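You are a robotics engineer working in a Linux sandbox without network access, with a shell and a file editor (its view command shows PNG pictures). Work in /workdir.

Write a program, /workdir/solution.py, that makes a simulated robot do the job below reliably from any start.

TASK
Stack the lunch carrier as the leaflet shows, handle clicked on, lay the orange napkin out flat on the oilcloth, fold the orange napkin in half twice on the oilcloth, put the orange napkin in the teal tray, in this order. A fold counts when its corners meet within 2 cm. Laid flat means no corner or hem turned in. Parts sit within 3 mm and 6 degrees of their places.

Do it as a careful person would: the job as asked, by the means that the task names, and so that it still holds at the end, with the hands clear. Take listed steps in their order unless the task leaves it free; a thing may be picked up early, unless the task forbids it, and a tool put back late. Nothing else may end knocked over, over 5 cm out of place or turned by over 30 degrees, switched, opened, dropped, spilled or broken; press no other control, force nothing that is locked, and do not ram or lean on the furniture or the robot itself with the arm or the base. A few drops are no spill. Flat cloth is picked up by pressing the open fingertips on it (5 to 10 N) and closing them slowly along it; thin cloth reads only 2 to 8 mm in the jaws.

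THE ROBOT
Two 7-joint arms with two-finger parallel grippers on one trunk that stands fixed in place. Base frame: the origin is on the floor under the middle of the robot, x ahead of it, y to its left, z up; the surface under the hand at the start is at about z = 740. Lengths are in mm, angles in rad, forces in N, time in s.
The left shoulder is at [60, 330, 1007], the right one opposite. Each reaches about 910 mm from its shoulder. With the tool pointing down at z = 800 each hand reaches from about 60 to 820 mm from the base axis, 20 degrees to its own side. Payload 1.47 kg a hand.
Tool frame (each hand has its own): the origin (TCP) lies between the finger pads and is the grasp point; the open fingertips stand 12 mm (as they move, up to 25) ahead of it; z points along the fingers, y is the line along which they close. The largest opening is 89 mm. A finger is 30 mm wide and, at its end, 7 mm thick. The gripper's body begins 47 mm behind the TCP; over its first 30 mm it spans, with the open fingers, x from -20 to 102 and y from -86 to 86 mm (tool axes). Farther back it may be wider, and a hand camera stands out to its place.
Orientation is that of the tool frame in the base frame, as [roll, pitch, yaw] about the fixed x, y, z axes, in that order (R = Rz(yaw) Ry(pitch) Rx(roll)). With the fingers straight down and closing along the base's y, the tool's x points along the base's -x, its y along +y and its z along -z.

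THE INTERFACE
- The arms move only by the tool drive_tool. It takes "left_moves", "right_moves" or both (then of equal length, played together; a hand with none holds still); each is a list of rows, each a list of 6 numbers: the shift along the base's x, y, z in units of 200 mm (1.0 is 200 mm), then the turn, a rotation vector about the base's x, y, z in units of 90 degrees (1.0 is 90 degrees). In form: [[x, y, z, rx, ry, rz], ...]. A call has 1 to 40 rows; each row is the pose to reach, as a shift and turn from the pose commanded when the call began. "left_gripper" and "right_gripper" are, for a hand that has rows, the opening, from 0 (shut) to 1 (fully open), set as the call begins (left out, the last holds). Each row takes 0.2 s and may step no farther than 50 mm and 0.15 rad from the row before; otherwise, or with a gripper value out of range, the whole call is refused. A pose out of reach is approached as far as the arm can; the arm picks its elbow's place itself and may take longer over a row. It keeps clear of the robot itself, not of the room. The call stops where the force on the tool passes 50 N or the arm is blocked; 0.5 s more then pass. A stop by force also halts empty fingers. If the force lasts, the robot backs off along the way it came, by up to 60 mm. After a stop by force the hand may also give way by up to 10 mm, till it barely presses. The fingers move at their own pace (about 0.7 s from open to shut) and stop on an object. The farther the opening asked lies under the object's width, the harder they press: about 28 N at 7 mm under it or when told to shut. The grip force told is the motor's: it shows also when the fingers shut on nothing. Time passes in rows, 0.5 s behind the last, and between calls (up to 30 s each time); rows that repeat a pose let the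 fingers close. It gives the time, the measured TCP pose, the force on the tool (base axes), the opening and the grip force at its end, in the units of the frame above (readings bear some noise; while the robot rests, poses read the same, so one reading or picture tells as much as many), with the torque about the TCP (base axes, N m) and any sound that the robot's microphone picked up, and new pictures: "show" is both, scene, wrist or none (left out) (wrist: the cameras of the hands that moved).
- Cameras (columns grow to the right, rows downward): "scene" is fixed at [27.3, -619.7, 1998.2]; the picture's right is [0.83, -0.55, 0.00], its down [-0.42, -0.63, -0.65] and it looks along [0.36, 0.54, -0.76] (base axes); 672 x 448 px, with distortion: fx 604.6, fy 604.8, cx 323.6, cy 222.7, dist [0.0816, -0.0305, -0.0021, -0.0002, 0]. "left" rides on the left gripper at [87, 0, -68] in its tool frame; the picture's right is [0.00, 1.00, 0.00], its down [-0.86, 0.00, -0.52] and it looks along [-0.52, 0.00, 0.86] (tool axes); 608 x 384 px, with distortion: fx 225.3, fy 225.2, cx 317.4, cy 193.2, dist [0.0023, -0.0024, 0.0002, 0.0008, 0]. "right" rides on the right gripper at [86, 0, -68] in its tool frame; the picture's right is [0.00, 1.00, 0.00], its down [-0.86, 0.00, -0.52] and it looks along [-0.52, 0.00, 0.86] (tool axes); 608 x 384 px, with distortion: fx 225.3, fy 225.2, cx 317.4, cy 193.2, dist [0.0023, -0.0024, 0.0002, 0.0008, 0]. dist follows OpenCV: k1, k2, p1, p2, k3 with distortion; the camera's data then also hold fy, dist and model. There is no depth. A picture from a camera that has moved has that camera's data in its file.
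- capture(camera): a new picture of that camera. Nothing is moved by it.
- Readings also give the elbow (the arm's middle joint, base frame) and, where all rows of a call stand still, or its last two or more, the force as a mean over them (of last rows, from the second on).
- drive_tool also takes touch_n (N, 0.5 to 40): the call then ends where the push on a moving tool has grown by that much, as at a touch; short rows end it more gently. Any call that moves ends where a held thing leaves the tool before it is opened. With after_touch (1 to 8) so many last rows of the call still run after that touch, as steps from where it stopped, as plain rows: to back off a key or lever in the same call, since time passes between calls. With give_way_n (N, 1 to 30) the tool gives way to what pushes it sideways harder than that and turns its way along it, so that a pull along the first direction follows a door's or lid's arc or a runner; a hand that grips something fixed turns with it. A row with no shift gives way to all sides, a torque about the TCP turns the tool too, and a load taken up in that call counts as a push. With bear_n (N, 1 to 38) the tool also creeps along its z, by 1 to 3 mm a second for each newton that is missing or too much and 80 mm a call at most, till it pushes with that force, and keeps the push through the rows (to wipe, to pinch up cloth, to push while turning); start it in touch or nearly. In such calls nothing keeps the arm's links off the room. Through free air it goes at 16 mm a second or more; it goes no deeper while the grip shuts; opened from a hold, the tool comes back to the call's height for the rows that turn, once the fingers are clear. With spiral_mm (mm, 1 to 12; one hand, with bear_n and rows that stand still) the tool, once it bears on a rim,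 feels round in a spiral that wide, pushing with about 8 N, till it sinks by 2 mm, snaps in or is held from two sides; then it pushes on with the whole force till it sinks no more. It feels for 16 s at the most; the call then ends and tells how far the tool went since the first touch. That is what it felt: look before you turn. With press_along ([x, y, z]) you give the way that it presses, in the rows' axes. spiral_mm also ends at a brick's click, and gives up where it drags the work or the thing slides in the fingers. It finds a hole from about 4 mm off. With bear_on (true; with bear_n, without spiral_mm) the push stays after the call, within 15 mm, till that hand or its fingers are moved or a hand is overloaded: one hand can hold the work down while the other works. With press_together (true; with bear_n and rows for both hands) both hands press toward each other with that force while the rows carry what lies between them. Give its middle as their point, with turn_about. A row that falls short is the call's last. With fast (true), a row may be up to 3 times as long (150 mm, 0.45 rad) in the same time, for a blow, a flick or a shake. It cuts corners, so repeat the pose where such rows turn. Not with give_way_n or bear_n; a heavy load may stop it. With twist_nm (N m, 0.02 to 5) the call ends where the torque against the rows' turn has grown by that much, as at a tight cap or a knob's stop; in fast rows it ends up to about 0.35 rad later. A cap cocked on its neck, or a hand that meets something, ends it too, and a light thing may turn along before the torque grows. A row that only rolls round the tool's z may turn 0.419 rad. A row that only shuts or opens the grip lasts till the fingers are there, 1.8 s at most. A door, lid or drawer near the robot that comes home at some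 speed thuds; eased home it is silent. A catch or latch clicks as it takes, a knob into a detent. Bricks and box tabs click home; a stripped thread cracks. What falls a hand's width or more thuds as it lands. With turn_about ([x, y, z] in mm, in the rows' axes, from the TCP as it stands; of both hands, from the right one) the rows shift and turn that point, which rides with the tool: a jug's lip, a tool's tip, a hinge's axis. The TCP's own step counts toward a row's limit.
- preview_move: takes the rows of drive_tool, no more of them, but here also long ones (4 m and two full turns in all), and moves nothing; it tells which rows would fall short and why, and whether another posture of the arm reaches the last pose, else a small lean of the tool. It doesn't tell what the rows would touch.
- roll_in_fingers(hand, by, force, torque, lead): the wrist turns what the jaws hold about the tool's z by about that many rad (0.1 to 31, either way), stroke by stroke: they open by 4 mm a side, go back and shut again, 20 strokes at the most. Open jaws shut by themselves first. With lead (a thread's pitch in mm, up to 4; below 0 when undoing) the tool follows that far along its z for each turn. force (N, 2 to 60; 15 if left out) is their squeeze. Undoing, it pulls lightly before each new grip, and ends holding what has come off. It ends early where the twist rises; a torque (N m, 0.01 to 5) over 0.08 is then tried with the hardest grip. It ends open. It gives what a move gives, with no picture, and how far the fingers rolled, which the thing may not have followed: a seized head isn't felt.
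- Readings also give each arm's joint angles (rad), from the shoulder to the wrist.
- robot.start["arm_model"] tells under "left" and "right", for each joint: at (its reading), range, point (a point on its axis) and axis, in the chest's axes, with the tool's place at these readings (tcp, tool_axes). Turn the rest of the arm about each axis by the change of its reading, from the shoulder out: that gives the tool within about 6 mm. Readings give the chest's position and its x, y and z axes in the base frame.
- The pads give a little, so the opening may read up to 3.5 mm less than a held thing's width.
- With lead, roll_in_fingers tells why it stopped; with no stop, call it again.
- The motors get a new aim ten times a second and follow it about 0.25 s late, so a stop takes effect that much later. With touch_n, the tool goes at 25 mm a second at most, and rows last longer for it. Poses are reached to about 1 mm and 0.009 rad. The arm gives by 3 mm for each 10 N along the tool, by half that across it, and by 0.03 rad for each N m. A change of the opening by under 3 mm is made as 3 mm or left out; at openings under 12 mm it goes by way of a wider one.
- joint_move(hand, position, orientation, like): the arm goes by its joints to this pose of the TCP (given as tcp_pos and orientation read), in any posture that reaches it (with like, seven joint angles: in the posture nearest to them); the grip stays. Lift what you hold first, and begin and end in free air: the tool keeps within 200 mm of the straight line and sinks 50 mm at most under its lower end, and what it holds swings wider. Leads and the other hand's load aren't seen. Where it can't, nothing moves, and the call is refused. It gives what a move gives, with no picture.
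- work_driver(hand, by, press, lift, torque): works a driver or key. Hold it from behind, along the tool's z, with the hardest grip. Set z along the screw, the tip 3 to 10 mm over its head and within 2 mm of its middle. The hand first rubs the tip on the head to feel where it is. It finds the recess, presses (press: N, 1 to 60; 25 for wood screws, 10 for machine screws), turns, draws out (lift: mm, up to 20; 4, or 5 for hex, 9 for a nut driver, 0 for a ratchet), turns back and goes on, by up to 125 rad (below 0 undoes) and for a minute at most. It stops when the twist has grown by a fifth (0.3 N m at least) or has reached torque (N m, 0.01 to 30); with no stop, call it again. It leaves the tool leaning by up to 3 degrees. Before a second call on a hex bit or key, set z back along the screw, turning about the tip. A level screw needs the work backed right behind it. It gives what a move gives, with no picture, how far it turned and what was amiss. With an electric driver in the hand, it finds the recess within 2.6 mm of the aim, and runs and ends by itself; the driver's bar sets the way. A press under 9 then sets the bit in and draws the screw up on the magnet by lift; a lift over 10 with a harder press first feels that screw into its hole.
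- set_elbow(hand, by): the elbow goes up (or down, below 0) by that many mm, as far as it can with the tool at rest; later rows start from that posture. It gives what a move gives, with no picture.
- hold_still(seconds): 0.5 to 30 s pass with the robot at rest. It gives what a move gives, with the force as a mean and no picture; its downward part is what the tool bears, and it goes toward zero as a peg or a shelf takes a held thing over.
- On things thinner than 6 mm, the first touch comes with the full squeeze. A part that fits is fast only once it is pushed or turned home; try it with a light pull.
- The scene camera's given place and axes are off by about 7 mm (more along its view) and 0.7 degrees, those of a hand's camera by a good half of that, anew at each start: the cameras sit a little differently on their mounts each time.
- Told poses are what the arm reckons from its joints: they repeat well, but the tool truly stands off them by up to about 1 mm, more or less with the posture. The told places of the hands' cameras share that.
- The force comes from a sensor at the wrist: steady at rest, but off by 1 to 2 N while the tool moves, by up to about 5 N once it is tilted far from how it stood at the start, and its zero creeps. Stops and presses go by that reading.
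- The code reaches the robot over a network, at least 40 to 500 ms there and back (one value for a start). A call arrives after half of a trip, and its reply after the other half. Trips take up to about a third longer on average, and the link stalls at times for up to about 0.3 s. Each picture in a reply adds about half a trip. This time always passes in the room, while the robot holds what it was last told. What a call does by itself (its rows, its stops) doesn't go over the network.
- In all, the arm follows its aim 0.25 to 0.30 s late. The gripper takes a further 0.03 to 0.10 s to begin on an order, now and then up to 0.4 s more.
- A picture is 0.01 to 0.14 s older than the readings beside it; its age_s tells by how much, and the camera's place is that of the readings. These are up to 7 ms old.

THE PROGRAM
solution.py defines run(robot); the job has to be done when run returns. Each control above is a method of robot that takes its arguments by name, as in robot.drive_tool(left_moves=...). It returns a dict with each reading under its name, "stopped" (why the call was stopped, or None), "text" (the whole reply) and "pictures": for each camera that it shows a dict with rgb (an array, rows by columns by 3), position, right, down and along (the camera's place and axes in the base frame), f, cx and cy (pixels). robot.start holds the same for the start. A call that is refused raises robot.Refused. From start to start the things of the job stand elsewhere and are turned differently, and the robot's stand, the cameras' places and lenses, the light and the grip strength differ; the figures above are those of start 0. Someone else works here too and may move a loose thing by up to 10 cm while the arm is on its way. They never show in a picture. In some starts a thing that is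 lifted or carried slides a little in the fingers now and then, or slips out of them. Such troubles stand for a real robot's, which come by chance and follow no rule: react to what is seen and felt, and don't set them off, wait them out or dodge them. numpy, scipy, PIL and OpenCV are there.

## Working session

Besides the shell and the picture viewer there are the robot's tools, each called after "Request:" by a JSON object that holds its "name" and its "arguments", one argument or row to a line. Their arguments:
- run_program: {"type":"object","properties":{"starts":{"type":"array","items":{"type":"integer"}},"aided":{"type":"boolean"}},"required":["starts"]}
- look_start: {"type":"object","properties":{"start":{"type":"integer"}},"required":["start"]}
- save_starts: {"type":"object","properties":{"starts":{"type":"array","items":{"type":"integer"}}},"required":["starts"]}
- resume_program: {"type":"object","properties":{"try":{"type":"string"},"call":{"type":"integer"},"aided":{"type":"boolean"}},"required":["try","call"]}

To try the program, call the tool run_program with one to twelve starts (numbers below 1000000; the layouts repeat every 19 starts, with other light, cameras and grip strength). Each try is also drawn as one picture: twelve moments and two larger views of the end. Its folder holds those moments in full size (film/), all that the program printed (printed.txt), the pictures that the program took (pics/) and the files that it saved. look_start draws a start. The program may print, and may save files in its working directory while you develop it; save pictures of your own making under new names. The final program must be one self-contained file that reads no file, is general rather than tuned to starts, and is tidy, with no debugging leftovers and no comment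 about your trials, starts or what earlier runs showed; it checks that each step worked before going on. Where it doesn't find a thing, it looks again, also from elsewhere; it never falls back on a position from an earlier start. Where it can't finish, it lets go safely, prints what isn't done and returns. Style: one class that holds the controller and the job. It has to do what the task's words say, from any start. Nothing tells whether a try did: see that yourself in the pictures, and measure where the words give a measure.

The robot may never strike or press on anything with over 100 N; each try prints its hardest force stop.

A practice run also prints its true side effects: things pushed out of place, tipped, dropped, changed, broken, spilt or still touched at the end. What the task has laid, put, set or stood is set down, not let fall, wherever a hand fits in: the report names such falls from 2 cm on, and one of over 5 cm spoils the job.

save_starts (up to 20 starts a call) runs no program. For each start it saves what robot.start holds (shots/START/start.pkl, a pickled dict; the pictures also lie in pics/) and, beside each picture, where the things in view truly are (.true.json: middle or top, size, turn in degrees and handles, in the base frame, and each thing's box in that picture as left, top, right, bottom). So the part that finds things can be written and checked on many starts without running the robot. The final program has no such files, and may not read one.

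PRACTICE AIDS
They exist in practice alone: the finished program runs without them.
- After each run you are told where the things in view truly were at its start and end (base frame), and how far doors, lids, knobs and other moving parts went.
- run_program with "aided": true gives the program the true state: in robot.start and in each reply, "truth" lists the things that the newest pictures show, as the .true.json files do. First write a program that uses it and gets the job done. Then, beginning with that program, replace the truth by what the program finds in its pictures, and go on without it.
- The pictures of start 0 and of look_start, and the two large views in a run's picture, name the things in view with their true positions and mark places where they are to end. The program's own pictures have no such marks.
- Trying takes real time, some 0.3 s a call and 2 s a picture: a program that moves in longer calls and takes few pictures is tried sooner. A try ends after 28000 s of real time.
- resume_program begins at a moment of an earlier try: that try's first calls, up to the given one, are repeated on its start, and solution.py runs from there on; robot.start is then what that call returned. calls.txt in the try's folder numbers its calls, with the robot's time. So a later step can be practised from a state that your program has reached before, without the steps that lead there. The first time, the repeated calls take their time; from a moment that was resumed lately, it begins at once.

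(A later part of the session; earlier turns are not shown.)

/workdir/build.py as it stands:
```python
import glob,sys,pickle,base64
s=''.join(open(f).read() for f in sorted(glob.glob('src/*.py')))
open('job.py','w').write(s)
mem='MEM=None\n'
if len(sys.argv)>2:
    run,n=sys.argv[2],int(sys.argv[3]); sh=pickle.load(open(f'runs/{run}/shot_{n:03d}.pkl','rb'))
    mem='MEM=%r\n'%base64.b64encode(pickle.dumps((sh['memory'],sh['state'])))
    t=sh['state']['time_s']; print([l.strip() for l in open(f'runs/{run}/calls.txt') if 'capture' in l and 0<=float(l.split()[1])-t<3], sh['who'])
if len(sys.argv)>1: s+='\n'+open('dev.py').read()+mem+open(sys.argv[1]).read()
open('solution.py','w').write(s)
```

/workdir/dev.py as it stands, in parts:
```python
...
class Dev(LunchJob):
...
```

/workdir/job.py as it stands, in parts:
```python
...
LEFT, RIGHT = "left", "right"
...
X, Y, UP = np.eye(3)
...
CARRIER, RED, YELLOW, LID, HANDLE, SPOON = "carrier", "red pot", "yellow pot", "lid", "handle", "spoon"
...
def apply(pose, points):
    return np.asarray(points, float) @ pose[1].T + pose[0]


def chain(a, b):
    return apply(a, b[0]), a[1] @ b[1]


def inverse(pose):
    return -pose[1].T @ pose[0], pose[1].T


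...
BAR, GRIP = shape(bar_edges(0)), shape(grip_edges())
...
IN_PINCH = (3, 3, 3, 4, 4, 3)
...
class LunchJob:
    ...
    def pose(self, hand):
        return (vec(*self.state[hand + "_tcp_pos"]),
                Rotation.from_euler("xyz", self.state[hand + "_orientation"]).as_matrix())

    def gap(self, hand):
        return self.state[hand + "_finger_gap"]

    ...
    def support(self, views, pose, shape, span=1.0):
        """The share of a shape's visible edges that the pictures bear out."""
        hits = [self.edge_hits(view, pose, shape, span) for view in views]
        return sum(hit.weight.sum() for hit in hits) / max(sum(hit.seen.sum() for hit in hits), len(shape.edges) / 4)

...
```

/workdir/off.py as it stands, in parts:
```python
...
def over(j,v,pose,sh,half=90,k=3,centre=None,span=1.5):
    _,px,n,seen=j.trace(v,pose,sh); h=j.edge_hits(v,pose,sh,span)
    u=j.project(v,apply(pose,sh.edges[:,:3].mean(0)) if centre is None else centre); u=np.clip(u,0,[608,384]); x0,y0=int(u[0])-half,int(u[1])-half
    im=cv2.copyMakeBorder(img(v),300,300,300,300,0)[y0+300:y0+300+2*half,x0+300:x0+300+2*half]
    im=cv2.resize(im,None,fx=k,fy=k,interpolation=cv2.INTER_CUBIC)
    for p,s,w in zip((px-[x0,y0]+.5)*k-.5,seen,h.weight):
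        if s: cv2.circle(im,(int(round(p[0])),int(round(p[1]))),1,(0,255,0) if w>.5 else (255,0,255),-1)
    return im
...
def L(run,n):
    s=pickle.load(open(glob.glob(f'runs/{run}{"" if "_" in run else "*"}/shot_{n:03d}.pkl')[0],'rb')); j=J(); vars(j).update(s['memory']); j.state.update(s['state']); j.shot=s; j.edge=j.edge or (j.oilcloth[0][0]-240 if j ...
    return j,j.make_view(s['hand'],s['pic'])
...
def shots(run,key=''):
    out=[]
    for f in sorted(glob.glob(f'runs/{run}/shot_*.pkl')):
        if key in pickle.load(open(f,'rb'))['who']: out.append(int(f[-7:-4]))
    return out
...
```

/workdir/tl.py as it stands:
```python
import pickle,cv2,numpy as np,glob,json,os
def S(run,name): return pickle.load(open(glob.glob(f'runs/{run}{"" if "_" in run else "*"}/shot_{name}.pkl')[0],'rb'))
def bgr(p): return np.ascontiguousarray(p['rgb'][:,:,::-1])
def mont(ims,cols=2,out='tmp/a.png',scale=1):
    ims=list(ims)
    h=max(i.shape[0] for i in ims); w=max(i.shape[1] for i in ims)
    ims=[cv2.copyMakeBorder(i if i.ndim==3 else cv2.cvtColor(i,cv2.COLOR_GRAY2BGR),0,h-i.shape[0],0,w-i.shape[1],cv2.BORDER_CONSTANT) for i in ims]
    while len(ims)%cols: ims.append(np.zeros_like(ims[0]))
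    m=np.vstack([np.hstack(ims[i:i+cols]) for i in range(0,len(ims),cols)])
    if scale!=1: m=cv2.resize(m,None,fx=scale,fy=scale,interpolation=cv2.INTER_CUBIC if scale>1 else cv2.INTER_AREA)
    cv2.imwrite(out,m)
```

```bash
cd /workdir && cat > x_h1.py <<'E'
def run(robot):
    j=Dev(robot); j.loud=True; out=[]
    g=j.gauge
    def gauge(hand,views,freedom=IN_PINCH):
        old=j.held[hand].pose
        try: g(hand,views,freedom)
        finally:
            if j.held[hand].name==HANDLE:
                t=j.T['carrier handle']; p=chain(j.pose(hand),j.held[hand].pose); d=chain(inverse(old),j.held[hand].pose)
                print('gauge',hand[0],'chg',d[0],np.degrees(Rotation.from_matrix(d[1]).as_rotvec()),'err',apply(p,15*UP)-t['centre'],'tilt %.1f/%s'%(np.degrees(np.arccos(p[1][2,2])),t['tilt']),'sup',['%.2f'%j.support([v],p,BAR,1.5) for v in views],'gap',j.gap(hand))
    j.gauge=gauge
    lo=j.lower
    def lower(hand,a,b):
        r=lo(hand,a,b)
        if j.held[hand].name==HANDLE: print('lower %.1f'%r)
        return r
    j.lower=lower
    if int(robot.start['left_tcp_pos'][0])%2==0:
        bg=j.best_grasp
        def best(name,c,gap,planned):
            if name==HANDLE and j.parts[HANDLE][1][2,2]>.7: c=[x for x in c if x[0][1][1,2]>0.35]; print('lean')
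            return bg(name,c,gap,planned)
        j.best_grasp=best
    j.do_napkin=lambda:print('t',j.state['time_s'])
    j.run()
E
python build.py x_h1.py
```

```text
(no output)
```

Request:
{"name": "run_program", "arguments": {
  "starts": [50,52,55,66,70,59,60,61,63,68],
  "aided": true
}}

```text
start 50: the program ran to its end; ended at 555 s after 296 calls; force stops 0; side effects: none; picture: runs/076_start50/film.png
truly, at the start (base frame, mm): lunch carrier middle [551.0, 23.0, 835.0], turned 91.0 degrees; red lunch pot middle [391.0, 30.0, 767.0], turned -99.0 degrees; yellow lunch pot middle [702.0, 20.0, 767.0], turned -90.0 degrees; carrier lid middle [470.0, -132.0, 754.0], turned -90.0 degrees; lunch spoon middle [699.0, -185.0, 746.0], turned 99.0 degrees; carrier handle middle [621.0, -107.0, 749.0], turned -9.0 degrees; orange napkin middle [457.0, 603.0, 759.0], its own corners [[503.0, 614.0, 741.0], [500.0, 485.0, 741.0], [505.0, 627.0, 769.0], [373.0, 722.0, 754.0]], 21% lying open; oilcloth top [540.0, 320.0, 740.0], turned -90.0 degrees; lunch tray top [690.0, 640.0, 744.0], turned -90.0 degrees; red stave middle [568.0, -267.0, 814.0], turned -90.0 degrees; blue stave middle [614.0, -267.0, 814.0], turned -90.0 degrees; white stave middle [660.0, -267.0, 814.0], turned -90.0 degrees; blue stave middle [568.0, -345.0, 814.0], turned -90.0 degrees; white stave middle [614.0, -345.0, 814.0], turned -90.0 degrees; leaflet middle [907.0, -93.0, 873.0], turned -91.0 degrees; red stave middle [660.0, -345.0, 814.0], turned -90.0 degrees
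truly, at the end (base frame, mm): lunch carrier middle [551.0, 23.0, 835.0], turned 91.0 degrees; red lunch pot middle [534.0, 23.0, 815.0], turned -89.0 degrees; yellow lunch pot middle [533.0, 23.0, 863.0], turned -89.0 degrees; carrier lid middle [534.0, 23.0, 898.0], turned 21.0 degrees; lunch spoon middle [699.0, -185.0, 746.0], turned 99.0 degrees; carrier handle middle [620.0, -112.0, 749.0], turned -12.0 degrees; orange napkin middle [457.0, 603.0, 759.0], its own corners [[503.0, 614.0, 741.0], [500.0, 485.0, 741.0], [505.0, 627.0, 769.0], [373.0, 722.0, 754.0]], 21% lying open; oilcloth top [540.0, 320.0, 740.0], turned -90.0 degrees; lunch tray top [690.0, 640.0, 744.0], turned -90.0 degrees; white stave middle [568.0, -423.0, 814.0], turned -90.0 degrees; blue stave middle [568.0, -345.0, 814.0], turned -90.0 degrees; red stave middle [614.0, -423.0, 814.0], turned -90.0 degrees; tension hoop middle [444.0, -333.0, 748.0], turned -60.0 degrees; drum base middle [544.0, -595.0, 840.0], turned -90.0 degrees; white stave middle [614.0, -345.0, 814.0], turned -90.0 degrees; blue stave middle [660.0, -423.0, 814.0], turned -90.0 degrees
Trouble the fingers didn't close on the yellow pot
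Trouble the left arm was stopped: stopped in row 4 (left hand): the held thing left the tool; the commanded pose is now the measured one
gauge r chg [0. 0. 0.] [0. 0. 0.] err [ 0.  -0.5 -0.1] tilt 90.1/91 sup ['0.60', '0.55'] gap 15.9
Trouble the handle isn't in the fingers as it should be
lower 0.0
gauge r chg [0. 0. 0.] [0. 0. 0.] err [-0.1 -0.4 -0.6] tilt 90.0/90 sup ['0.55', '0.53'] gap 15.9
Trouble the handle isn't in the fingers as it should be
lower -0.0
gauge r chg [0. 0. 0.] [0. 0. 0.] err [ 0.3 -0.   1.3] tilt 90.1/90 sup ['0.45', '0.18'] gap 15.9
Trouble the handle isn't in the fingers as it should be
lower 1.4
gauge r chg [0. 0. 0.] [0. 0. 0.] err [-0.3 -1.4 -0. ] tilt 90.1/90 sup ['0.60', '0.52'] gap 15.9
Trouble the handle isn't in the fingers as it should be
lower 0.1
gauge r chg [0. 0. 0.] [0. 0. 0.] err [ 0.1  0.  -0.2] tilt 90.2/90 sup ['0.29', '0.53'] gap 15.9
Trouble the handle isn't in the fingers as it should be
lower 0.2
Not done: stacking the carrier and laying out, folding and putting away the napkin, as the handle isn't on the carrier.

start 52: the program ran to its end; ended at 420 s after 248 calls; force stops 0; side effects: none; picture: runs/076_start52/film.png
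truly, at the start (base frame, mm): lunch carrier middle [544.0, 36.0, 835.0], turned -88.0 degrees; red lunch pot middle [371.0, 106.0, 767.0], turned 73.0 degrees; yellow lunch pot middle [700.0, 39.0, 767.0], turned -86.0 degrees; carrier lid middle [470.0, -132.0, 754.0], turned -90.0 degrees; lunch spoon middle [683.0, -166.0, 746.0], turned 89.0 degrees; carrier handle middle [619.0, -109.0, 749.0], turned -4.0 degrees; orange napkin middle [479.0, 633.0, 758.0], its own corners [[508.0, 616.0, 741.0], [455.0, 499.0, 741.0], [506.0, 565.0, 757.0], [466.0, 785.0, 742.0]], 24% lying open; oilcloth top [540.0, 320.0, 740.0], turned -90.0 degrees; lunch tray top [690.0, 640.0, 744.0], turned -90.0 degrees; red stave middle [568.0, -267.0, 814.0], turned -90.0 degrees; blue stave middle [614.0, -267.0, 814.0], turned -90.0 degrees; white stave middle [660.0, -267.0, 814.0], turned -90.0 degrees
truly, at the end (base frame, mm): lunch carrier middle [543.0, 36.0, 835.0], turned -88.0 degrees; red lunch pot middle [561.0, 38.0, 815.0], turned 92.0 degrees; yellow lunch pot middle [560.0, 38.0, 863.0], turned -88.0 degrees; carrier lid middle [560.0, 39.0, 898.0], turned 19.0 degrees; lunch spoon middle [683.0, -166.0, 746.0], turned 89.0 degrees; carrier handle middle [581.0, -63.0, 749.0], turned -7.0 degrees; orange napkin middle [479.0, 633.0, 758.0], its own corners [[508.0, 616.0, 741.0], [455.0, 499.0, 741.0], [506.0, 565.0, 757.0], [466.0, 785.0, 742.0]], 24% lying open; lunch tray top [690.0, 640.0, 744.0], turned -90.0 degrees; white stave middle [568.0, -423.0, 814.0], turned -90.0 degrees; blue stave middle [568.0, -345.0, 814.0], turned -90.0 degrees; red stave middle [614.0, -423.0, 814.0], turned -90.0 degrees; tension hoop middle [444.0, -334.0, 748.0],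 turned -60.0 degrees; drum base middle [544.0, -595.0, 840.0], turned -90.0 degrees; white stave middle [614.0, -345.0, 814.0], turned -90.0 degrees; blue stave middle [660.0, -423.0, 814.0], turned -90.0 degrees; red stave middle [568.0, -267.0, 814.0], turned -90.0 degrees
gauge r chg [0. 0. 0.] [0. 0. 0.] err [-0.4 -0.2  0.1] tilt 90.1/90 sup ['0.40', '0.32'] gap 16.1
Trouble the handle isn't in the fingers as it should be
lower 0.2
gauge r chg [0. 0. 0.] [0. 0. 0.] err [-2.1  0.1 -0.5] tilt 90.1/90 sup ['0.02', '0.45'] gap 16.1
Trouble the handle isn't in the fingers as it should be
lower 2.8
Trouble the right arm was stopped: stopped in row 10 (right hand): the held thing left the tool; the commanded pose is now the measured one
gauge r chg [0. 0. 0.] [0. 0. 0.] err [-1.  -0.9 -0.8] tilt 66.2/81 sup ['0.30', '0.36'] gap 16.8
Trouble the handle isn't in the fingers as it should be
lower 2.1
gauge r chg [0. 0. 0.] [0. 0. 0.] err [-0.   0.1 -1.6] tilt 65.9/80 sup ['0.55', '0.59'] gap 16.8
Trouble the handle isn't in the fingers as it should be
lower 1.8
Not done: stacking the carrier and laying out, folding and putting away the napkin, as the handle isn't on the carrier.

start 55: the program ran to its end; ended at 331 s after 165 calls; force stops 0; side effects: none; picture: runs/076_start55/film.png
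truly, at the start (base frame, mm): lunch carrier middle [548.0, -30.0, 835.0], turned -90.0 degrees; red lunch pot middle [389.0, -2.0, 767.0], turned -97.0 degrees; yellow lunch pot middle [697.0, -9.0, 767.0], turned -89.0 degrees; carrier lid middle [470.0, -182.0, 754.0], turned -90.0 degrees; lunch spoon middle [637.0, -213.0, 746.0], turned 90.0 degrees; carrier handle middle [630.0, -146.0, 749.0], turned 175.0 degrees; orange napkin middle [490.0, 612.0, 763.0], its own corners [[542.0, 596.0, 745.0], [504.0, 505.0, 741.0], [467.0, 588.0, 794.0], [411.0, 747.0, 754.0]], 25% lying open; oilcloth top [540.0, 270.0, 740.0], turned -90.0 degrees; lunch tray top [690.0, 590.0, 744.0], turned -90.0 degrees; red stave middle [568.0, -317.0, 814.0], turned -90.0 degrees; blue stave middle [614.0, -317.0, 814.0], turned -90.0 degrees; white stave middle [660.0, -317.0, 814.0], turned -90.0 degrees; teal tray middle [690.0, 590.0, 755.0], turned -90.0 degrees
truly, at the end (base frame, mm): lunch carrier middle [548.0, -30.0, 835.0], turned -91.0 degrees; red lunch pot middle [564.0, -30.0, 815.0], turned -91.0 degrees; yellow lunch pot middle [564.0, -31.0, 863.0], turned -90.0 degrees; carrier lid middle [565.0, -31.0, 898.0], turned -161.0 degrees; lunch spoon middle [486.0, -30.0, 819.0], turned -90.0 degrees; carrier handle middle [565.0, -30.0, 932.0], turned 89.0 degrees; orange napkin middle [490.0, 612.0, 763.0], its own corners [[542.0, 596.0, 745.0], [504.0, 505.0, 741.0], [467.0, 588.0, 794.0], [411.0, 747.0, 754.0]], 25% lying open; lunch tray top [690.0, 590.0, 744.0], turned -90.0 degrees; white stave middle [568.0, -473.0, 814.0], turned -90.0 degrees; blue stave middle [568.0, -395.0, 814.0], turned -90.0 degrees; red stave middle [614.0, -473.0, 814.0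], turned -90.0 degrees; tension hoop middle [444.0, -383.0, 748.0], turned -60.0 degrees; white stave middle [614.0, -395.0, 814.0], turned -90.0 degrees; red stave middle [568.0, -317.0, 814.0], turned -90.0 degrees; blue stave middle [660.0, -473.0, 814.0], turned -90.0 degrees; blue stave middle [614.0, -317.0, 814.0], turned -90.0 degrees
gauge r chg [-0.1  0.3  0.2] [-0.   0.6  0.1] err [-0.2 -0.1 -0.5] tilt 90.1/90 sup ['0.60', '0.80'] gap 16.0
lower 7.7
t 323.9
Done: the carrier is stacked, and the napkin lies folded in the tray.

start 66: the program ran to its end; ended at 387 s after 237 calls; force stops 0; side effects: none; picture: runs/076_start66/film.png
truly, at the start (base frame, mm): lunch carrier middle [548.0, 49.0, 835.0], turned -85.0 degrees; red lunch pot middle [372.0, 70.0, 767.0], turned -89.0 degrees; yellow lunch pot middle [702.0, 20.0, 767.0], turned -90.0 degrees; carrier lid middle [461.0, -113.0, 754.0], turned -85.0 degrees; lunch spoon middle [637.0, -163.0, 746.0], turned 90.0 degrees; carrier handle middle [638.0, -110.0, 749.0], turned 2.0 degrees; orange napkin middle [473.0, 607.0, 763.0], its own corners [[509.0, 612.0, 741.0], [501.0, 501.0, 741.0], [527.0, 526.0, 750.0], [441.0, 727.0, 741.0]], 20% lying open; oilcloth top [540.0, 320.0, 740.0], turned -90.0 degrees; lunch tray top [690.0, 640.0, 744.0], turned -90.0 degrees; white stave middle [568.0, -423.0, 814.0], turned -90.0 degrees; blue stave middle [568.0, -345.0, 814.0], turned -90.0 degrees; red stave middle [614.0, -423.0, 814.0], turned -90.0 degrees; white stave middle [614.0, -345.0, 814.0], turned -90.0 degrees; tension hoop middle [444.0, -334.0, 748.0], turned -60.0 degrees; red stave middle [568.0, -267.0, 814.0], turned -90.0 degrees; blue stave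 middle [660.0, -423.0, 814.0], turned -90.0 degrees
truly, at the end (base frame, mm): lunch carrier middle [547.0, 49.0, 835.0], turned -85.0 degrees; red lunch pot middle [564.0, 50.0, 815.0], turned -85.0 degrees; yellow lunch pot middle [564.0, 50.0, 863.0], turned -85.0 degrees; carrier lid middle [564.0, 50.0, 898.0], turned 30.0 degrees; lunch spoon middle [637.0, -163.0, 746.0], turned 90.0 degrees; carrier handle middle [682.0, -51.0, 749.0], turned 0.0 degrees; orange napkin middle [473.0, 607.0, 763.0], its own corners [[509.0, 612.0, 741.0], [501.0, 501.0, 741.0], [527.0, 526.0, 750.0], [441.0, 727.0, 741.0]], 20% lying open; oilcloth top [540.0, 320.0, 740.0], turned -90.0 degrees; lunch tray top [690.0, 640.0, 744.0], turned -90.0 degrees; white stave middle [568.0, -423.0, 814.0], turned -90.0 degrees; blue stave middle [568.0, -345.0, 814.0], turned -90.0 degrees; red stave middle [614.0, -423.0, 814.0], turned -90.0 degrees; tension hoop middle [444.0, -334.0, 748.0], turned -60.0 degrees; drum base middle [544.0, -595.0, 840.0], turned -90.0 degrees; white stave middle [614.0, -345.0, 814.0], turned -90.0 degrees; blue stave middle [660.0, -423.0, 814.0], turned -90.0 degrees
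gauge r chg [0. 0. 0.] [0. 0. 0.] err [-1.  -0.3  0.3] tilt 89.8/90 sup ['0.11', '0.35'] gap 15.8
Trouble the handle isn't in the fingers as it should be
lower 0.2
gauge r chg [0. 0. 0.] [0. 0. 0.] err [-1.1  0.2 -0.3] tilt 89.6/90 sup ['0.12', '0.29'] gap 15.8
Trouble the handle isn't in the fingers as it should be
lower 0.1
gauge r chg [0. 0. 0.] [0. 0. 0.] err [-0.7 -1.2 -0. ] tilt 90.2/90 sup ['0.96', '0.30'] gap 15.8
Trouble the handle isn't in the fingers as it should be
lower 0.1
gauge r chg [0. 0. 0.] [0. 0. 0.] err [-1.   1.1 -0. ] tilt 89.8/90 sup ['0.06', '0.31'] gap 15.8
Trouble the handle isn't in the fingers as it should be
lower 0.2
Trouble the fingers didn't close on the handle
Not done: stacking the carrier and laying out, folding and putting away the napkin, as the handle isn't on the carrier.

start 70: the program ran to its end; ended at 455 s after 270 calls; force stops 0; side effects: none; picture: runs/076_start70/film.png
truly, at the start (base frame, mm): lunch carrier middle [549.0, 4.0, 835.0], turned -94.0 degrees; red lunch pot middle [385.0, -23.0, 767.0], turned -93.0 degrees; yellow lunch pot middle [701.0, -44.0, 767.0], turned -90.0 degrees; carrier lid middle [470.0, -182.0, 754.0], turned -90.0 degrees; lunch spoon middle [637.0, -213.0, 746.0], turned 90.0 degrees; carrier handle middle [658.0, -164.0, 749.0], turned -175.0 degrees; orange napkin middle [442.0, 609.0, 764.0], its own corners [[485.0, 614.0, 740.0], [445.0, 507.0, 741.0], [464.0, 603.0, 799.0], [395.0, 708.0, 743.0]], 19% lying open; oilcloth top [540.0, 270.0, 740.0], turned -90.0 degrees; lunch tray top [690.0, 590.0, 744.0], turned -90.0 degrees; white stave middle [568.0, -473.0, 814.0], turned -90.0 degrees; blue stave middle [568.0, -395.0, 814.0], turned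 -90.0 degrees; red stave middle [614.0, -473.0, 814.0], turned -90.0 degrees; white stave middle [614.0, -395.0, 814.0], turned -90.0 degrees; red stave middle [568.0, -317.0, 814.0], turned -90.0 degrees; tension hoop middle [444.0, -383.0, 748.0], turned -60.0 degrees; blue stave middle [614.0, -317.0, 814.0], turned -90.0 degrees
truly, at the end (base frame, mm): lunch carrier middle [549.0, 5.0, 835.0], turned -94.0 degrees; red lunch pot middle [564.0, 5.0, 815.0], turned -94.0 degrees; yellow lunch pot middle [565.0, 5.0, 863.0], turned -94.0 degrees; carrier lid middle [565.0, 6.0, 898.0], turned 16.0 degrees; lunch spoon middle [485.0, 9.0, 819.0], turned -94.0 degrees; carrier handle middle [565.0, 4.0, 932.0], turned 86.0 degrees; orange napkin middle [442.0, 609.0, 764.0], its own corners [[485.0, 614.0, 740.0], [445.0, 507.0, 741.0], [464.0, 603.0, 799.0], [395.0, 708.0, 743.0]], 19% lying open; lunch tray top [690.0, 590.0, 744.0], turned -90.0 degrees; white stave middle [568.0, -473.0, 814.0], turned -90.0 degrees; blue stave middle [568.0, -395.0, 814.0], turned -90.0 degrees; red stave middle [614.0, -473.0, 814.0], turned -90.0 degrees; tension hoop middle [444.0, -383.0, 748.0], turned -60.0 degrees; white stave middle [614.0, -395.0, 814.0], turned -90.0 degrees; red stave middle [568.0, -317.0, 814.0], turned -90.0 degrees; blue stave middle [660.0, -473.0, 814.0], turned -90.0 degrees; blue stave middle [614.0, -317.0, 814.0], turned -90.0 degrees
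Trouble the right arm was stopped: stopped in row 2 (right hand): the held thing left the tool; the commanded pose is now the measured one
Trouble the right arm was stopped: stopped in row 1 (right hand): the held thing left the tool; the commanded pose is now the measured one
Trouble the right arm was stopped: stopped in row 7 (right hand): the held thing left the tool; the commanded pose is now the measured one
gauge r chg [0. 0. 0.] [0. 0. 0.] err [-0.8  0.6  2.4] tilt 90.0/90 sup ['0.96', '0.25'] gap 16.0
Trouble the handle isn't in the fingers as it should be
lower 3.4
gauge r chg [0. 0. 0.] [0. 0. 0.] err [-0.6 -0.3  1.6] tilt 90.1/90 sup ['1.00', '0.25'] gap 16.0
Trouble the handle isn't in the fingers as it should be
lower 1.1
gauge r chg [ 1.7  0.8 -0.4] [-0.  -0.7 -0.2] err [ 1.  -0.4 -0.6] tilt 90.2/90 sup ['0.96', '0.61'] gap 16.0
lower 11.3
t 449.4
Done: the carrier is stacked, and the napkin lies folded in the tray.

start 59: the program ran to its end; ended at 324 s after 214 calls; force stops 0; side effects: none; picture: runs/076_start59/film.png
truly, at the start (base frame, mm): lunch carrier middle [544.0, 35.0, 835.0], turned -94.0 degrees; red lunch pot middle [380.0, 101.0, 767.0], turned -84.0 degrees; yellow lunch pot middle [699.0, 38.0, 767.0], turned -87.0 degrees; carrier lid middle [480.0, -123.0, 754.0], turned -91.0 degrees; lunch spoon middle [637.0, -163.0, 746.0], turned 90.0 degrees; carrier handle middle [698.0, -118.0, 755.0], turned 1.0 degrees; orange napkin middle [401.0, 645.0, 765.0], its own corners [[435.0, 631.0, 740.0], [373.0, 534.0, 741.0], [441.0, 580.0, 765.0], [362.0, 763.0, 744.0]], 18% lying open; oilcloth top [540.0, 320.0, 740.0], turned -90.0 degrees; lunch tray top [690.0, 640.0, 744.0], turned -90.0 degrees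; white stave middle [568.0, -423.0, 814.0], turned -90.0 degrees; blue stave middle [568.0, -345.0, 814.0], turned -90.0 degrees; red stave middle [614.0, -423.0, 814.0], turned -90.0 degrees; white stave middle [614.0, -345.0, 814.0], turned -90.0 degrees; red stave middle [568.0, -267.0, 814.0], turned -90.0 degrees; tension hoop middle [444.0, -333.0, 748.0], turned -60.0 degrees; blue stave middle [660.0, -423.0, 814.0], turned -90.0 degrees
truly, at the end (base frame, mm): lunch carrier middle [543.0, 36.0, 835.0], turned -94.0 degrees; red lunch pot middle [559.0, 36.0, 815.0], turned -94.0 degrees; yellow lunch pot middle [559.0, 36.0, 863.0], turned -94.0 degrees; carrier lid middle [559.0, 37.0, 898.0], turned 15.0 degrees; lunch spoon middle [480.0, 41.0, 819.0], turned -94.0 degrees; carrier handle middle [560.0, 35.0, 932.0], turned -94.0 degrees; orange napkin middle [401.0, 645.0, 765.0], its own corners [[435.0, 631.0, 740.0], [373.0, 534.0, 741.0], [441.0, 580.0, 765.0], [362.0, 763.0, 744.0]], 18% lying open; oilcloth top [540.0, 320.0, 740.0], turned -90.0 degrees; lunch tray top [690.0, 640.0, 744.0], turned -90.0 degrees; white stave middle [568.0, -423.0, 814.0], turned -90.0 degrees; blue stave middle [568.0, -345.0, 814.0], turned -90.0 degrees; red stave middle [614.0, -423.0, 814.0], turned -90.0 degrees; tension hoop middle [444.0, -333.0, 748.0], turned -60.0 degrees; drum base middle [544.0, -595.0, 840.0], turned -90.0 degrees; red stave middle [568.0, -267.0, 814.0], turned -90.0 degrees; blue stave middle [614.0, -267.0, 814.0], turned -90.0 degrees
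lean
lean
Trouble the fingers met something over the handle
lean
lean
Trouble the fingers met something over the handle
lean
lean
Trouble the fingers met something over the handle
lean
lean
gauge r chg [-0.6 -0.1 -1. ] [-0.  -0.3  0.7] err [-1.1 -0.8 -0.8] tilt 23.7/23 sup ['0.78', '0.78'] gap 22.4
lower -0.1
t 318.2
Done: the carrier is stacked, and the napkin lies folded in the tray.

start 60: the program ran to its end; ended at 275 s after 164 calls; force stops 0; side effects: none; picture: runs/076_start60/film.png
truly, at the start (base frame, mm): lunch carrier middle [553.0, 26.0, 835.0], turned -94.0 degrees; red lunch pot middle [391.0, 54.0, 767.0], turned -91.0 degrees; yellow lunch pot middle [702.0, 20.0, 767.0], turned -90.0 degrees; carrier lid middle [470.0, -132.0, 754.0], turned -90.0 degrees; lunch spoon middle [637.0, -163.0, 746.0], turned 90.0 degrees; carrier handle middle [678.0, -116.0, 755.0], turned 4.0 degrees; orange napkin middle [420.0, 675.0, 764.0], its own corners [[457.0, 668.0, 740.0], [424.0, 562.0, 741.0], [458.0, 679.0, 787.0], [386.0, 810.0, 743.0]], 20% lying open; oilcloth top [540.0, 320.0, 740.0], turned -90.0 degrees; lunch tray top [690.0, 640.0, 744.0], turned -90.0 degrees; white stave middle [568.0, -423.0, 814.0], turned -90.0 degrees; blue stave middle [568.0, -345.0, 814.0], turned -90.0 degrees; red stave middle [614.0, -423.0, 814.0], turned -90.0 degrees; white stave middle [614.0, -345.0, 814.0], turned -90.0 degrees; red stave middle [568.0, -267.0, 814.0], turned -90.0 degrees; blue stave middle [660.0, -423.0, 814.0], turned -90.0 degrees; tension hoop middle [444.0, -333.0, 748.0], turned -60.0 degrees
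truly, at the end (base frame, mm): lunch carrier middle [552.0, 26.0, 835.0], turned -95.0 degrees; red lunch pot middle [568.0, 26.0, 815.0], turned -95.0 degrees; yellow lunch pot middle [569.0, 26.0, 863.0], turned -95.0 degrees; carrier lid middle [569.0, 26.0, 898.0], turned 15.0 degrees; lunch spoon middle [489.0, 32.0, 819.0], turned -96.0 degrees; carrier handle middle [569.0, 25.0, 932.0], turned -95.0 degrees; orange napkin middle [420.0, 675.0, 764.0], its own corners [[457.0, 668.0, 740.0], [424.0, 562.0, 741.0], [458.0, 679.0, 787.0], [386.0, 810.0, 743.0]], 20% lying open; oilcloth top [540.0, 320.0, 740.0], turned -90.0 degrees; lunch tray top [690.0, 640.0, 744.0], turned -90.0 degrees; white stave middle [568.0, -423.0, 814.0], turned -90.0 degrees; blue stave middle [568.0, -345.0, 814.0], turned -90.0 degrees; tension hoop middle [444.0, -333.0, 748.0], turned -60.0 degrees; drum base middle [544.0, -595.0, 840.0], turned -90.0 degrees; white stave middle [614.0, -345.0, 814.0], turned -90.0 degrees; red stave middle [568.0, -267.0, 814.0], turned -90.0 degrees; red stave middle [660.0, -345.0, 814.0], turned -90.0 degrees
lean
lean
gauge r chg [ 1.6  0.9 -1.7] [-0.  -0.1  0.3] err [ 0.2 -1.  -1.7] tilt 23.9/24 sup ['0.65', '0.70'] gap 22.4
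lower -1.8
t 269.5
Done: the carrier is stacked, and the napkin lies folded in the tray.

start 61: the program ran to its end; ended at 287 s after 190 calls; force stops 0; side effects: none; picture: runs/076_start61/film.png
truly, at the start (base frame, mm): lunch carrier middle [547.0, 31.0, 835.0], turned -96.0 degrees; red lunch pot middle [376.0, 29.0, 767.0], turned -92.0 degrees; yellow lunch pot middle [702.0, 20.0, 767.0], turned -90.0 degrees; carrier lid middle [470.0, -132.0, 754.0], turned -90.0 degrees; lunch spoon middle [673.0, -182.0, 746.0], turned 102.0 degrees; carrier handle middle [659.0, -102.0, 755.0], turned 8.0 degrees; orange napkin middle [486.0, 619.0, 764.0], its own corners [[518.0, 609.0, 741.0], [483.0, 515.0, 741.0], [524.0, 585.0, 763.0], [422.0, 743.0, 743.0]], 20% lying open; oilcloth top [540.0, 320.0, 740.0], turned -90.0 degrees; lunch tray top [690.0, 640.0, 744.0], turned -90.0 degrees; white stave middle [568.0, -423.0, 814.0], turned -90.0 degrees; blue stave middle [568.0, -345.0, 814.0], turned -90.0 degrees; red stave middle [614.0, -423.0, 814.0], turned -90.0 degrees; white stave middle [614.0, -345.0, 814.0], turned -90.0 degrees; red stave middle [568.0, -267.0, 814.0], turned -90.0 degrees; tension hoop middle [444.0, -334.0, 748.0], turned -60.0 degrees; blue stave middle [660.0, -423.0, 814.0], turned -90.0 degrees
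truly, at the end (base frame, mm): lunch carrier middle [547.0, 31.0, 835.0], turned -96.0 degrees; red lunch pot middle [564.0, 30.0, 815.0], turned -97.0 degrees; yellow lunch pot middle [564.0, 29.0, 863.0], turned -96.0 degrees; carrier lid middle [564.0, 29.0, 898.0], turned 13.0 degrees; lunch spoon middle [484.0, 38.0, 819.0], turned -97.0 degrees; carrier handle middle [564.0, 30.0, 932.0], turned -97.0 degrees; orange napkin middle [486.0, 619.0, 764.0], its own corners [[518.0, 609.0, 741.0], [483.0, 515.0, 741.0], [524.0, 585.0, 763.0], [422.0, 743.0, 743.0]], 20% lying open; oilcloth top [540.0, 320.0, 740.0], turned -90.0 degrees; lunch tray top [690.0, 640.0, 744.0], turned -90.0 degrees; white stave middle [568.0, -423.0, 814.0], turned -90.0 degrees; blue stave middle [568.0, -345.0, 814.0], turned -90.0 degrees; tension hoop middle [444.0, -334.0, 748.0], turned -60.0 degrees; drum base middle [544.0, -595.0, 840.0], turned -90.0 degrees; white stave middle [614.0, -345.0, 814.0], turned -90.0 degrees; red stave middle [568.0, -267.0, 814.0], turned -90.0 degrees; blue stave middle [614.0, -267.0, 814.0], turned -90.0 degrees
Trouble the fingers didn't close on the lid
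lean
lean
gauge r chg [ 1.  -0.6 -1.3] [-0.  -0.4  0.5] err [-0.4 -1.1 -0.8] tilt 24.1/24 sup ['0.92', '0.84'] gap 22.4
lower -0.7
t 281.4
Done: the carrier is stacked, and the napkin lies folded in the tray.

start 63: the program ran to its end; ended at 251 s after 182 calls; force stops 0; side effects: none; picture: runs/076_start63/film.png
truly, at the start (base frame, mm): lunch carrier middle [548.0, -13.0, 835.0], turned -88.0 degrees; red lunch pot middle [391.0, -13.0, 767.0], turned -91.0 degrees; yellow lunch pot middle [700.0, -22.0, 767.0], turned -85.0 degrees; carrier lid middle [385.0, -178.0, 754.0], turned -93.0 degrees; lunch spoon middle [677.0, -214.0, 746.0], turned 94.0 degrees; carrier handle middle [663.0, -146.0, 755.0], turned 8.0 degrees; orange napkin middle [472.0, 577.0, 762.0], its own corners [[507.0, 579.0, 741.0], [477.0, 460.0, 741.0], [522.0, 566.0, 766.0], [403.0, 708.0, 754.0]], 20% lying open; oilcloth top [540.0, 270.0, 740.0], turned -90.0 degrees; lunch tray top [690.0, 590.0, 744.0], turned -90.0 degrees; teal tray middle [690.0, 590.0, 755.0], turned -90.0 degrees; red stave middle [568.0, -317.0, 814.0], turned -90.0 degrees; blue stave middle [614.0, -317.0, 814.0], turned -90.0 degrees
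truly, at the end (base frame, mm): lunch carrier middle [548.0, -13.0, 835.0], turned -88.0 degrees; red lunch pot middle [564.0, -12.0, 815.0], turned -88.0 degrees; yellow lunch pot middle [564.0, -12.0, 863.0], turned -88.0 degrees; carrier lid middle [564.0, -12.0, 898.0], turned -160.0 degrees; lunch spoon middle [677.0, -214.0, 746.0], turned 94.0 degrees; carrier handle middle [663.0, -137.0, 755.0], turned 6.0 degrees; orange napkin middle [472.0, 577.0, 762.0], its own corners [[507.0, 579.0, 741.0], [477.0, 460.0, 741.0], [522.0, 566.0, 766.0], [403.0, 708.0, 754.0]], 20% lying open; oilcloth top [540.0, 270.0, 740.0], turned -90.0 degrees; lunch tray top [690.0, 590.0, 744.0], turned -90.0 degrees; white stave middle [568.0, -473.0, 814.0], turned -90.0 degrees; blue stave middle [568.0, -395.0, 814.0], turned -90.0 degrees; tension hoop middle [444.0, -384.0, 748.0], turned -60.0 degrees; white stave middle [614.0, -395.0, 814.0], turned -90.0 degrees; red stave middle [568.0, -317.0, 814.0], turned -90.0 degrees; blue stave middle [614.0, -317.0, 814.0], turned -90.0 degrees; red stave middle [660.0, -395.0, 814.0], turned -90.0 degrees
lean
lean
Trouble the fingers met something over the handle
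lean
lean
Trouble the fingers met something over the handle
lean
lean
Trouble the fingers met something over the handle
lean
lean
Trouble the fingers met something over the handle
lean
lean
Trouble the fingers met something over the handle
Not done: stacking the carrier and laying out, folding and putting away the napkin, as the handle isn't on the carrier.

start 68: the program ran to its end; ended at 269 s after 171 calls; force stops 0; side effects: none; picture: runs/076_start68/film.png
truly, at the start (base frame, mm): lunch carrier middle [548.0, -39.0, 835.0], turned -93.0 degrees; red lunch pot middle [373.0, -11.0, 767.0], turned 96.0 degrees; yellow lunch pot middle [702.0, -75.0, 767.0], turned -89.0 degrees; carrier lid middle [393.0, -211.0, 754.0], turned -178.0 degrees; lunch spoon middle [637.0, -263.0, 746.0], turned 90.0 degrees; carrier handle middle [645.0, -207.0, 755.0], turned -12.0 degrees; orange napkin middle [438.0, 538.0, 763.0], its own corners [[470.0, 517.0, 740.0], [378.0, 434.0, 741.0], [486.0, 528.0, 761.0], [407.0, 618.0, 741.0]], 19% lying open; oilcloth top [540.0, 220.0, 740.0], turned -90.0 degrees; lunch tray top [690.0, 540.0, 744.0], turned -90.0 degrees; blue stave middle [568.0, -445.0, 814.0], turned -90.0 degrees; white stave middle [568.0, -523.0, 814.0], turned -90.0 degrees; red stave middle [568.0, -367.0, 814.0], turned -90.0 degrees; white stave middle [614.0, -445.0, 814.0], turned -90.0 degrees; red stave middle [614.0, -523.0, 814.0], turned -90.0 degrees; tension hoop middle [444.0, -434.0, 748.0], turned -60.0 degrees; blue stave middle [614.0, -367.0, 814.0], turned -90.0 degrees
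truly, at the end (base frame, mm): lunch carrier middle [548.0, -38.0, 835.0], turned -94.0 degrees; red lunch pot middle [564.0, -38.0, 815.0], turned 86.0 degrees; yellow lunch pot middle [564.0, -39.0, 863.0], turned -94.0 degrees; carrier lid middle [565.0, -38.0, 898.0], turned -72.0 degrees; lunch spoon middle [485.0, -34.0, 819.0], turned -94.0 degrees; carrier handle middle [565.0, -39.0, 932.0], turned 86.0 degrees; orange napkin middle [438.0, 538.0, 763.0], its own corners [[470.0, 517.0, 740.0], [378.0, 434.0, 741.0], [486.0, 528.0, 761.0], [407.0, 618.0, 741.0]], 19% lying open; oilcloth top [540.0, 220.0, 740.0], turned -90.0 degrees; lunch tray top [690.0, 540.0, 744.0], turned -90.0 degrees; blue stave middle [568.0, -445.0, 814.0], turned -90.0 degrees; white stave middle [568.0, -523.0, 814.0], turned -90.0 degrees; red stave middle [568.0, -367.0, 814.0], turned -90.0 degrees; tension hoop middle [444.0, -434.0, 748.0], turned -60.0 degrees; blue stave middle [614.0, -367.0, 814.0], turned -90.0 degrees; white stave middle [660.0, -367.0, 814.0], turned -90.0 degrees; stave board middle [615.0, -445.0, 750.0], turned -90.0 degrees
gauge r chg [0.  0.1 0. ] [-0.  -0.   0.6] err [-0.7 -1.  -0.6] tilt 0.2/0 sup ['0.70', '0.75'] gap 18.0
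lower -0.5
t 264.0
Done: the carrier is stacked, and the napkin lies folded in the tray.
```

```bash
cd /workdir; cat > t26.py <<'E'
from off import *
import sys
ims=[]
for run in ('076_start50','076_start52','076_start66','076_start70','076_start68','076_start60'):
  for n in shots(run,'line_up/show')[:2]:
    j,v=L(run,n); hand=RIGHT if j.held[RIGHT] else LEFT; h=j.held[hand]; p0=chain(j.pose(hand),h.pose)
    im=over(j,v,p0,BAR,half=130,k=1.8,centre=apply(p0,22*UP) if v.hand!=hand else j.pose(hand)[0]+[40,0,0]); ims.append(im)
mont(ims,4)
E
python t26.py; ./lg 076_start63 165 185 | head -30; grep -B6 "left the tool" runs/076_start70/log.txt | grep -v "text:" | cut -c1-170 | head -40
```

```text
[165] take/travel r 11 [664. -146.8 883.5] F [-1. 0.8 0.2] gap 30.0
[165] LOOK 029 right attempt/put_handle/take
[165] track handle True [661.9 -142.6 740. ] 8.4 support 0.94 seen 52/80
[165] spot carrier False
[167] put_handle/take r 5 [662.5 -147.2 803.2] F [-1.1 0.7 0.3] gap 30.0
[168] put_handle/take r 2 [662.9 -147.1 799.1] F [-0.9 0.4 2.3] gap 30.0 {'touch_n': 6} STOP the force on the tool changed by as much as was asked; the
[168] TROUBLE the fingers met something over the handle
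[172] look_at/travel r 13 [522.9 -10.5 1039.4] F [0.3 0.4 0. ] gap 0.0
[172] LOOK 030 right glance/<genexpr>/look_at
[172] spot carrier False
[175] look_at/travel r 13 [543. 23.7 1039.5] F [0.7 0.4 -0.9] gap 0.0
[175] LOOK 031 right glance/<genexpr>/look_at
[175] spot carrier False
[181] look_at/travel r 23 [543.2 -45.7 1038.6] F [-0.3 0.6 0.2] gap 0.0
[181] LOOK 032 right glance/<genexpr>/look_at
[181] spot carrier False
[184] look_at/travel r 13 [621.3 -142.5 1039.5] F [-0.1 0.3 0.4] gap 0.0
[184] LOOK 033 right glance/<genexpr>/look_at
[184] spot handle True [663.3 -141.1 740. ] 7.3 [-0. 0. 1.]
[158] LOOK 023 right attempt/put_handle/take
[158]    track handle True [ 657.  -177.7  749. ] 5.3 support 0.92 seen 64/80
[158]    spot carrier False
[160] put_handle/take r 5 [ 688.6 -153.   796.4] F [0.  0.1 0. ] gap 30.1   j [-0.314 1.084 0.969 1.293 -0.888 1.210 0.602] q [-3.135, -0.146, 0.0]
[162] put_handle/take r 2 [ 688.5 -152.1  766.7] F [ 0.2 -0.1  0. ] gap 30.1 {'touch_n': 6}  j [-0.300 1.121 0.934 1.299 -0.908 1.159 0.611] q [-3.135, -0.147, 0.0]
[163] take/set_gap r 2 [ 688.5 -152.   767. ] F [0.  0.1 0.1] gap 16.0   j [-0.300 1.121 0.934 1.300 -0.908 1.157 0.611] q [-3.134, -0.147, -0.003]
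[165] put_handle/take r 2 [ 688.1 -151.4  781.9] F [0.  0.1 0.2] gap 0.0  STOP  the held thing left the tool; the commanded pose is now the j [-0.312 1.112 0.970 1.295 -0
[165] TROUBLE the right arm was stopped: stopped in row 2 (right hand): the held thing left the tool; the commanded pose is now the measured one
[166] look_at/travel r 14 [ 688.1 -151.6  811.8] F [ 0.1 -0.1 -0.2] gap 0.0  STOP  the held thing left the tool; the commanded pose is now the j [-0.318 1.065 0.988 1.288
[166] TROUBLE the right arm was stopped: stopped in row 1 (right hand): the held thing left the tool; the commanded pose is now the measured one
--
[172]    track handle True [ 658.4 -177.2  749. ] 6.1 support 0.86 seen 64/80
[172]    spot carrier False
[174] put_handle/take r 5 [ 690.1 -152.1  796.4] F [ 0.3 -0.1 -0.1] gap 30.1   j [-0.297 1.079 0.949 1.279 -0.873 1.210 0.583] q [-3.137, -0.165, 0.003]
[176] put_handle/take r 2 [ 689.8 -151.8  767. ] F [ 0.  -0.1 -0.1] gap 30.1 {'touch_n': 6}  j [-0.284 1.115 0.915 1.286 -0.890 1.157 0.592] q [-3.137, -0.165, 0.003]
[178] take/set_gap r 2 [ 689.8 -151.9  767. ] F [ 0.  -0.4  0. ] gap 16.0   j [-0.284 1.115 0.915 1.286 -0.890 1.159 0.590] q [-3.137, -0.165, 0.003]
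[179] put_handle/take r 2 [ 690.1 -152.1  781.9] F [-0.1 -0.2 -0.7] gap 16.0   j [-0.290 1.091 0.923 1.286 -0.873 1.178 0.585] q [-3.137, -0.165, 0.003]
[181] show/travel r 14 [ 671.  -148.2 1021.5] F [ 0.2 -0.4  0.1] gap 0.0  STOP  the held thing left the tool; the commanded pose is now the j [-0.208 0.838 1.044 0.963 -0
[181] TROUBLE the right arm was stopped: stopped in row 7 (right hand): the held thing left the tool; the commanded pose is now the measured one
```

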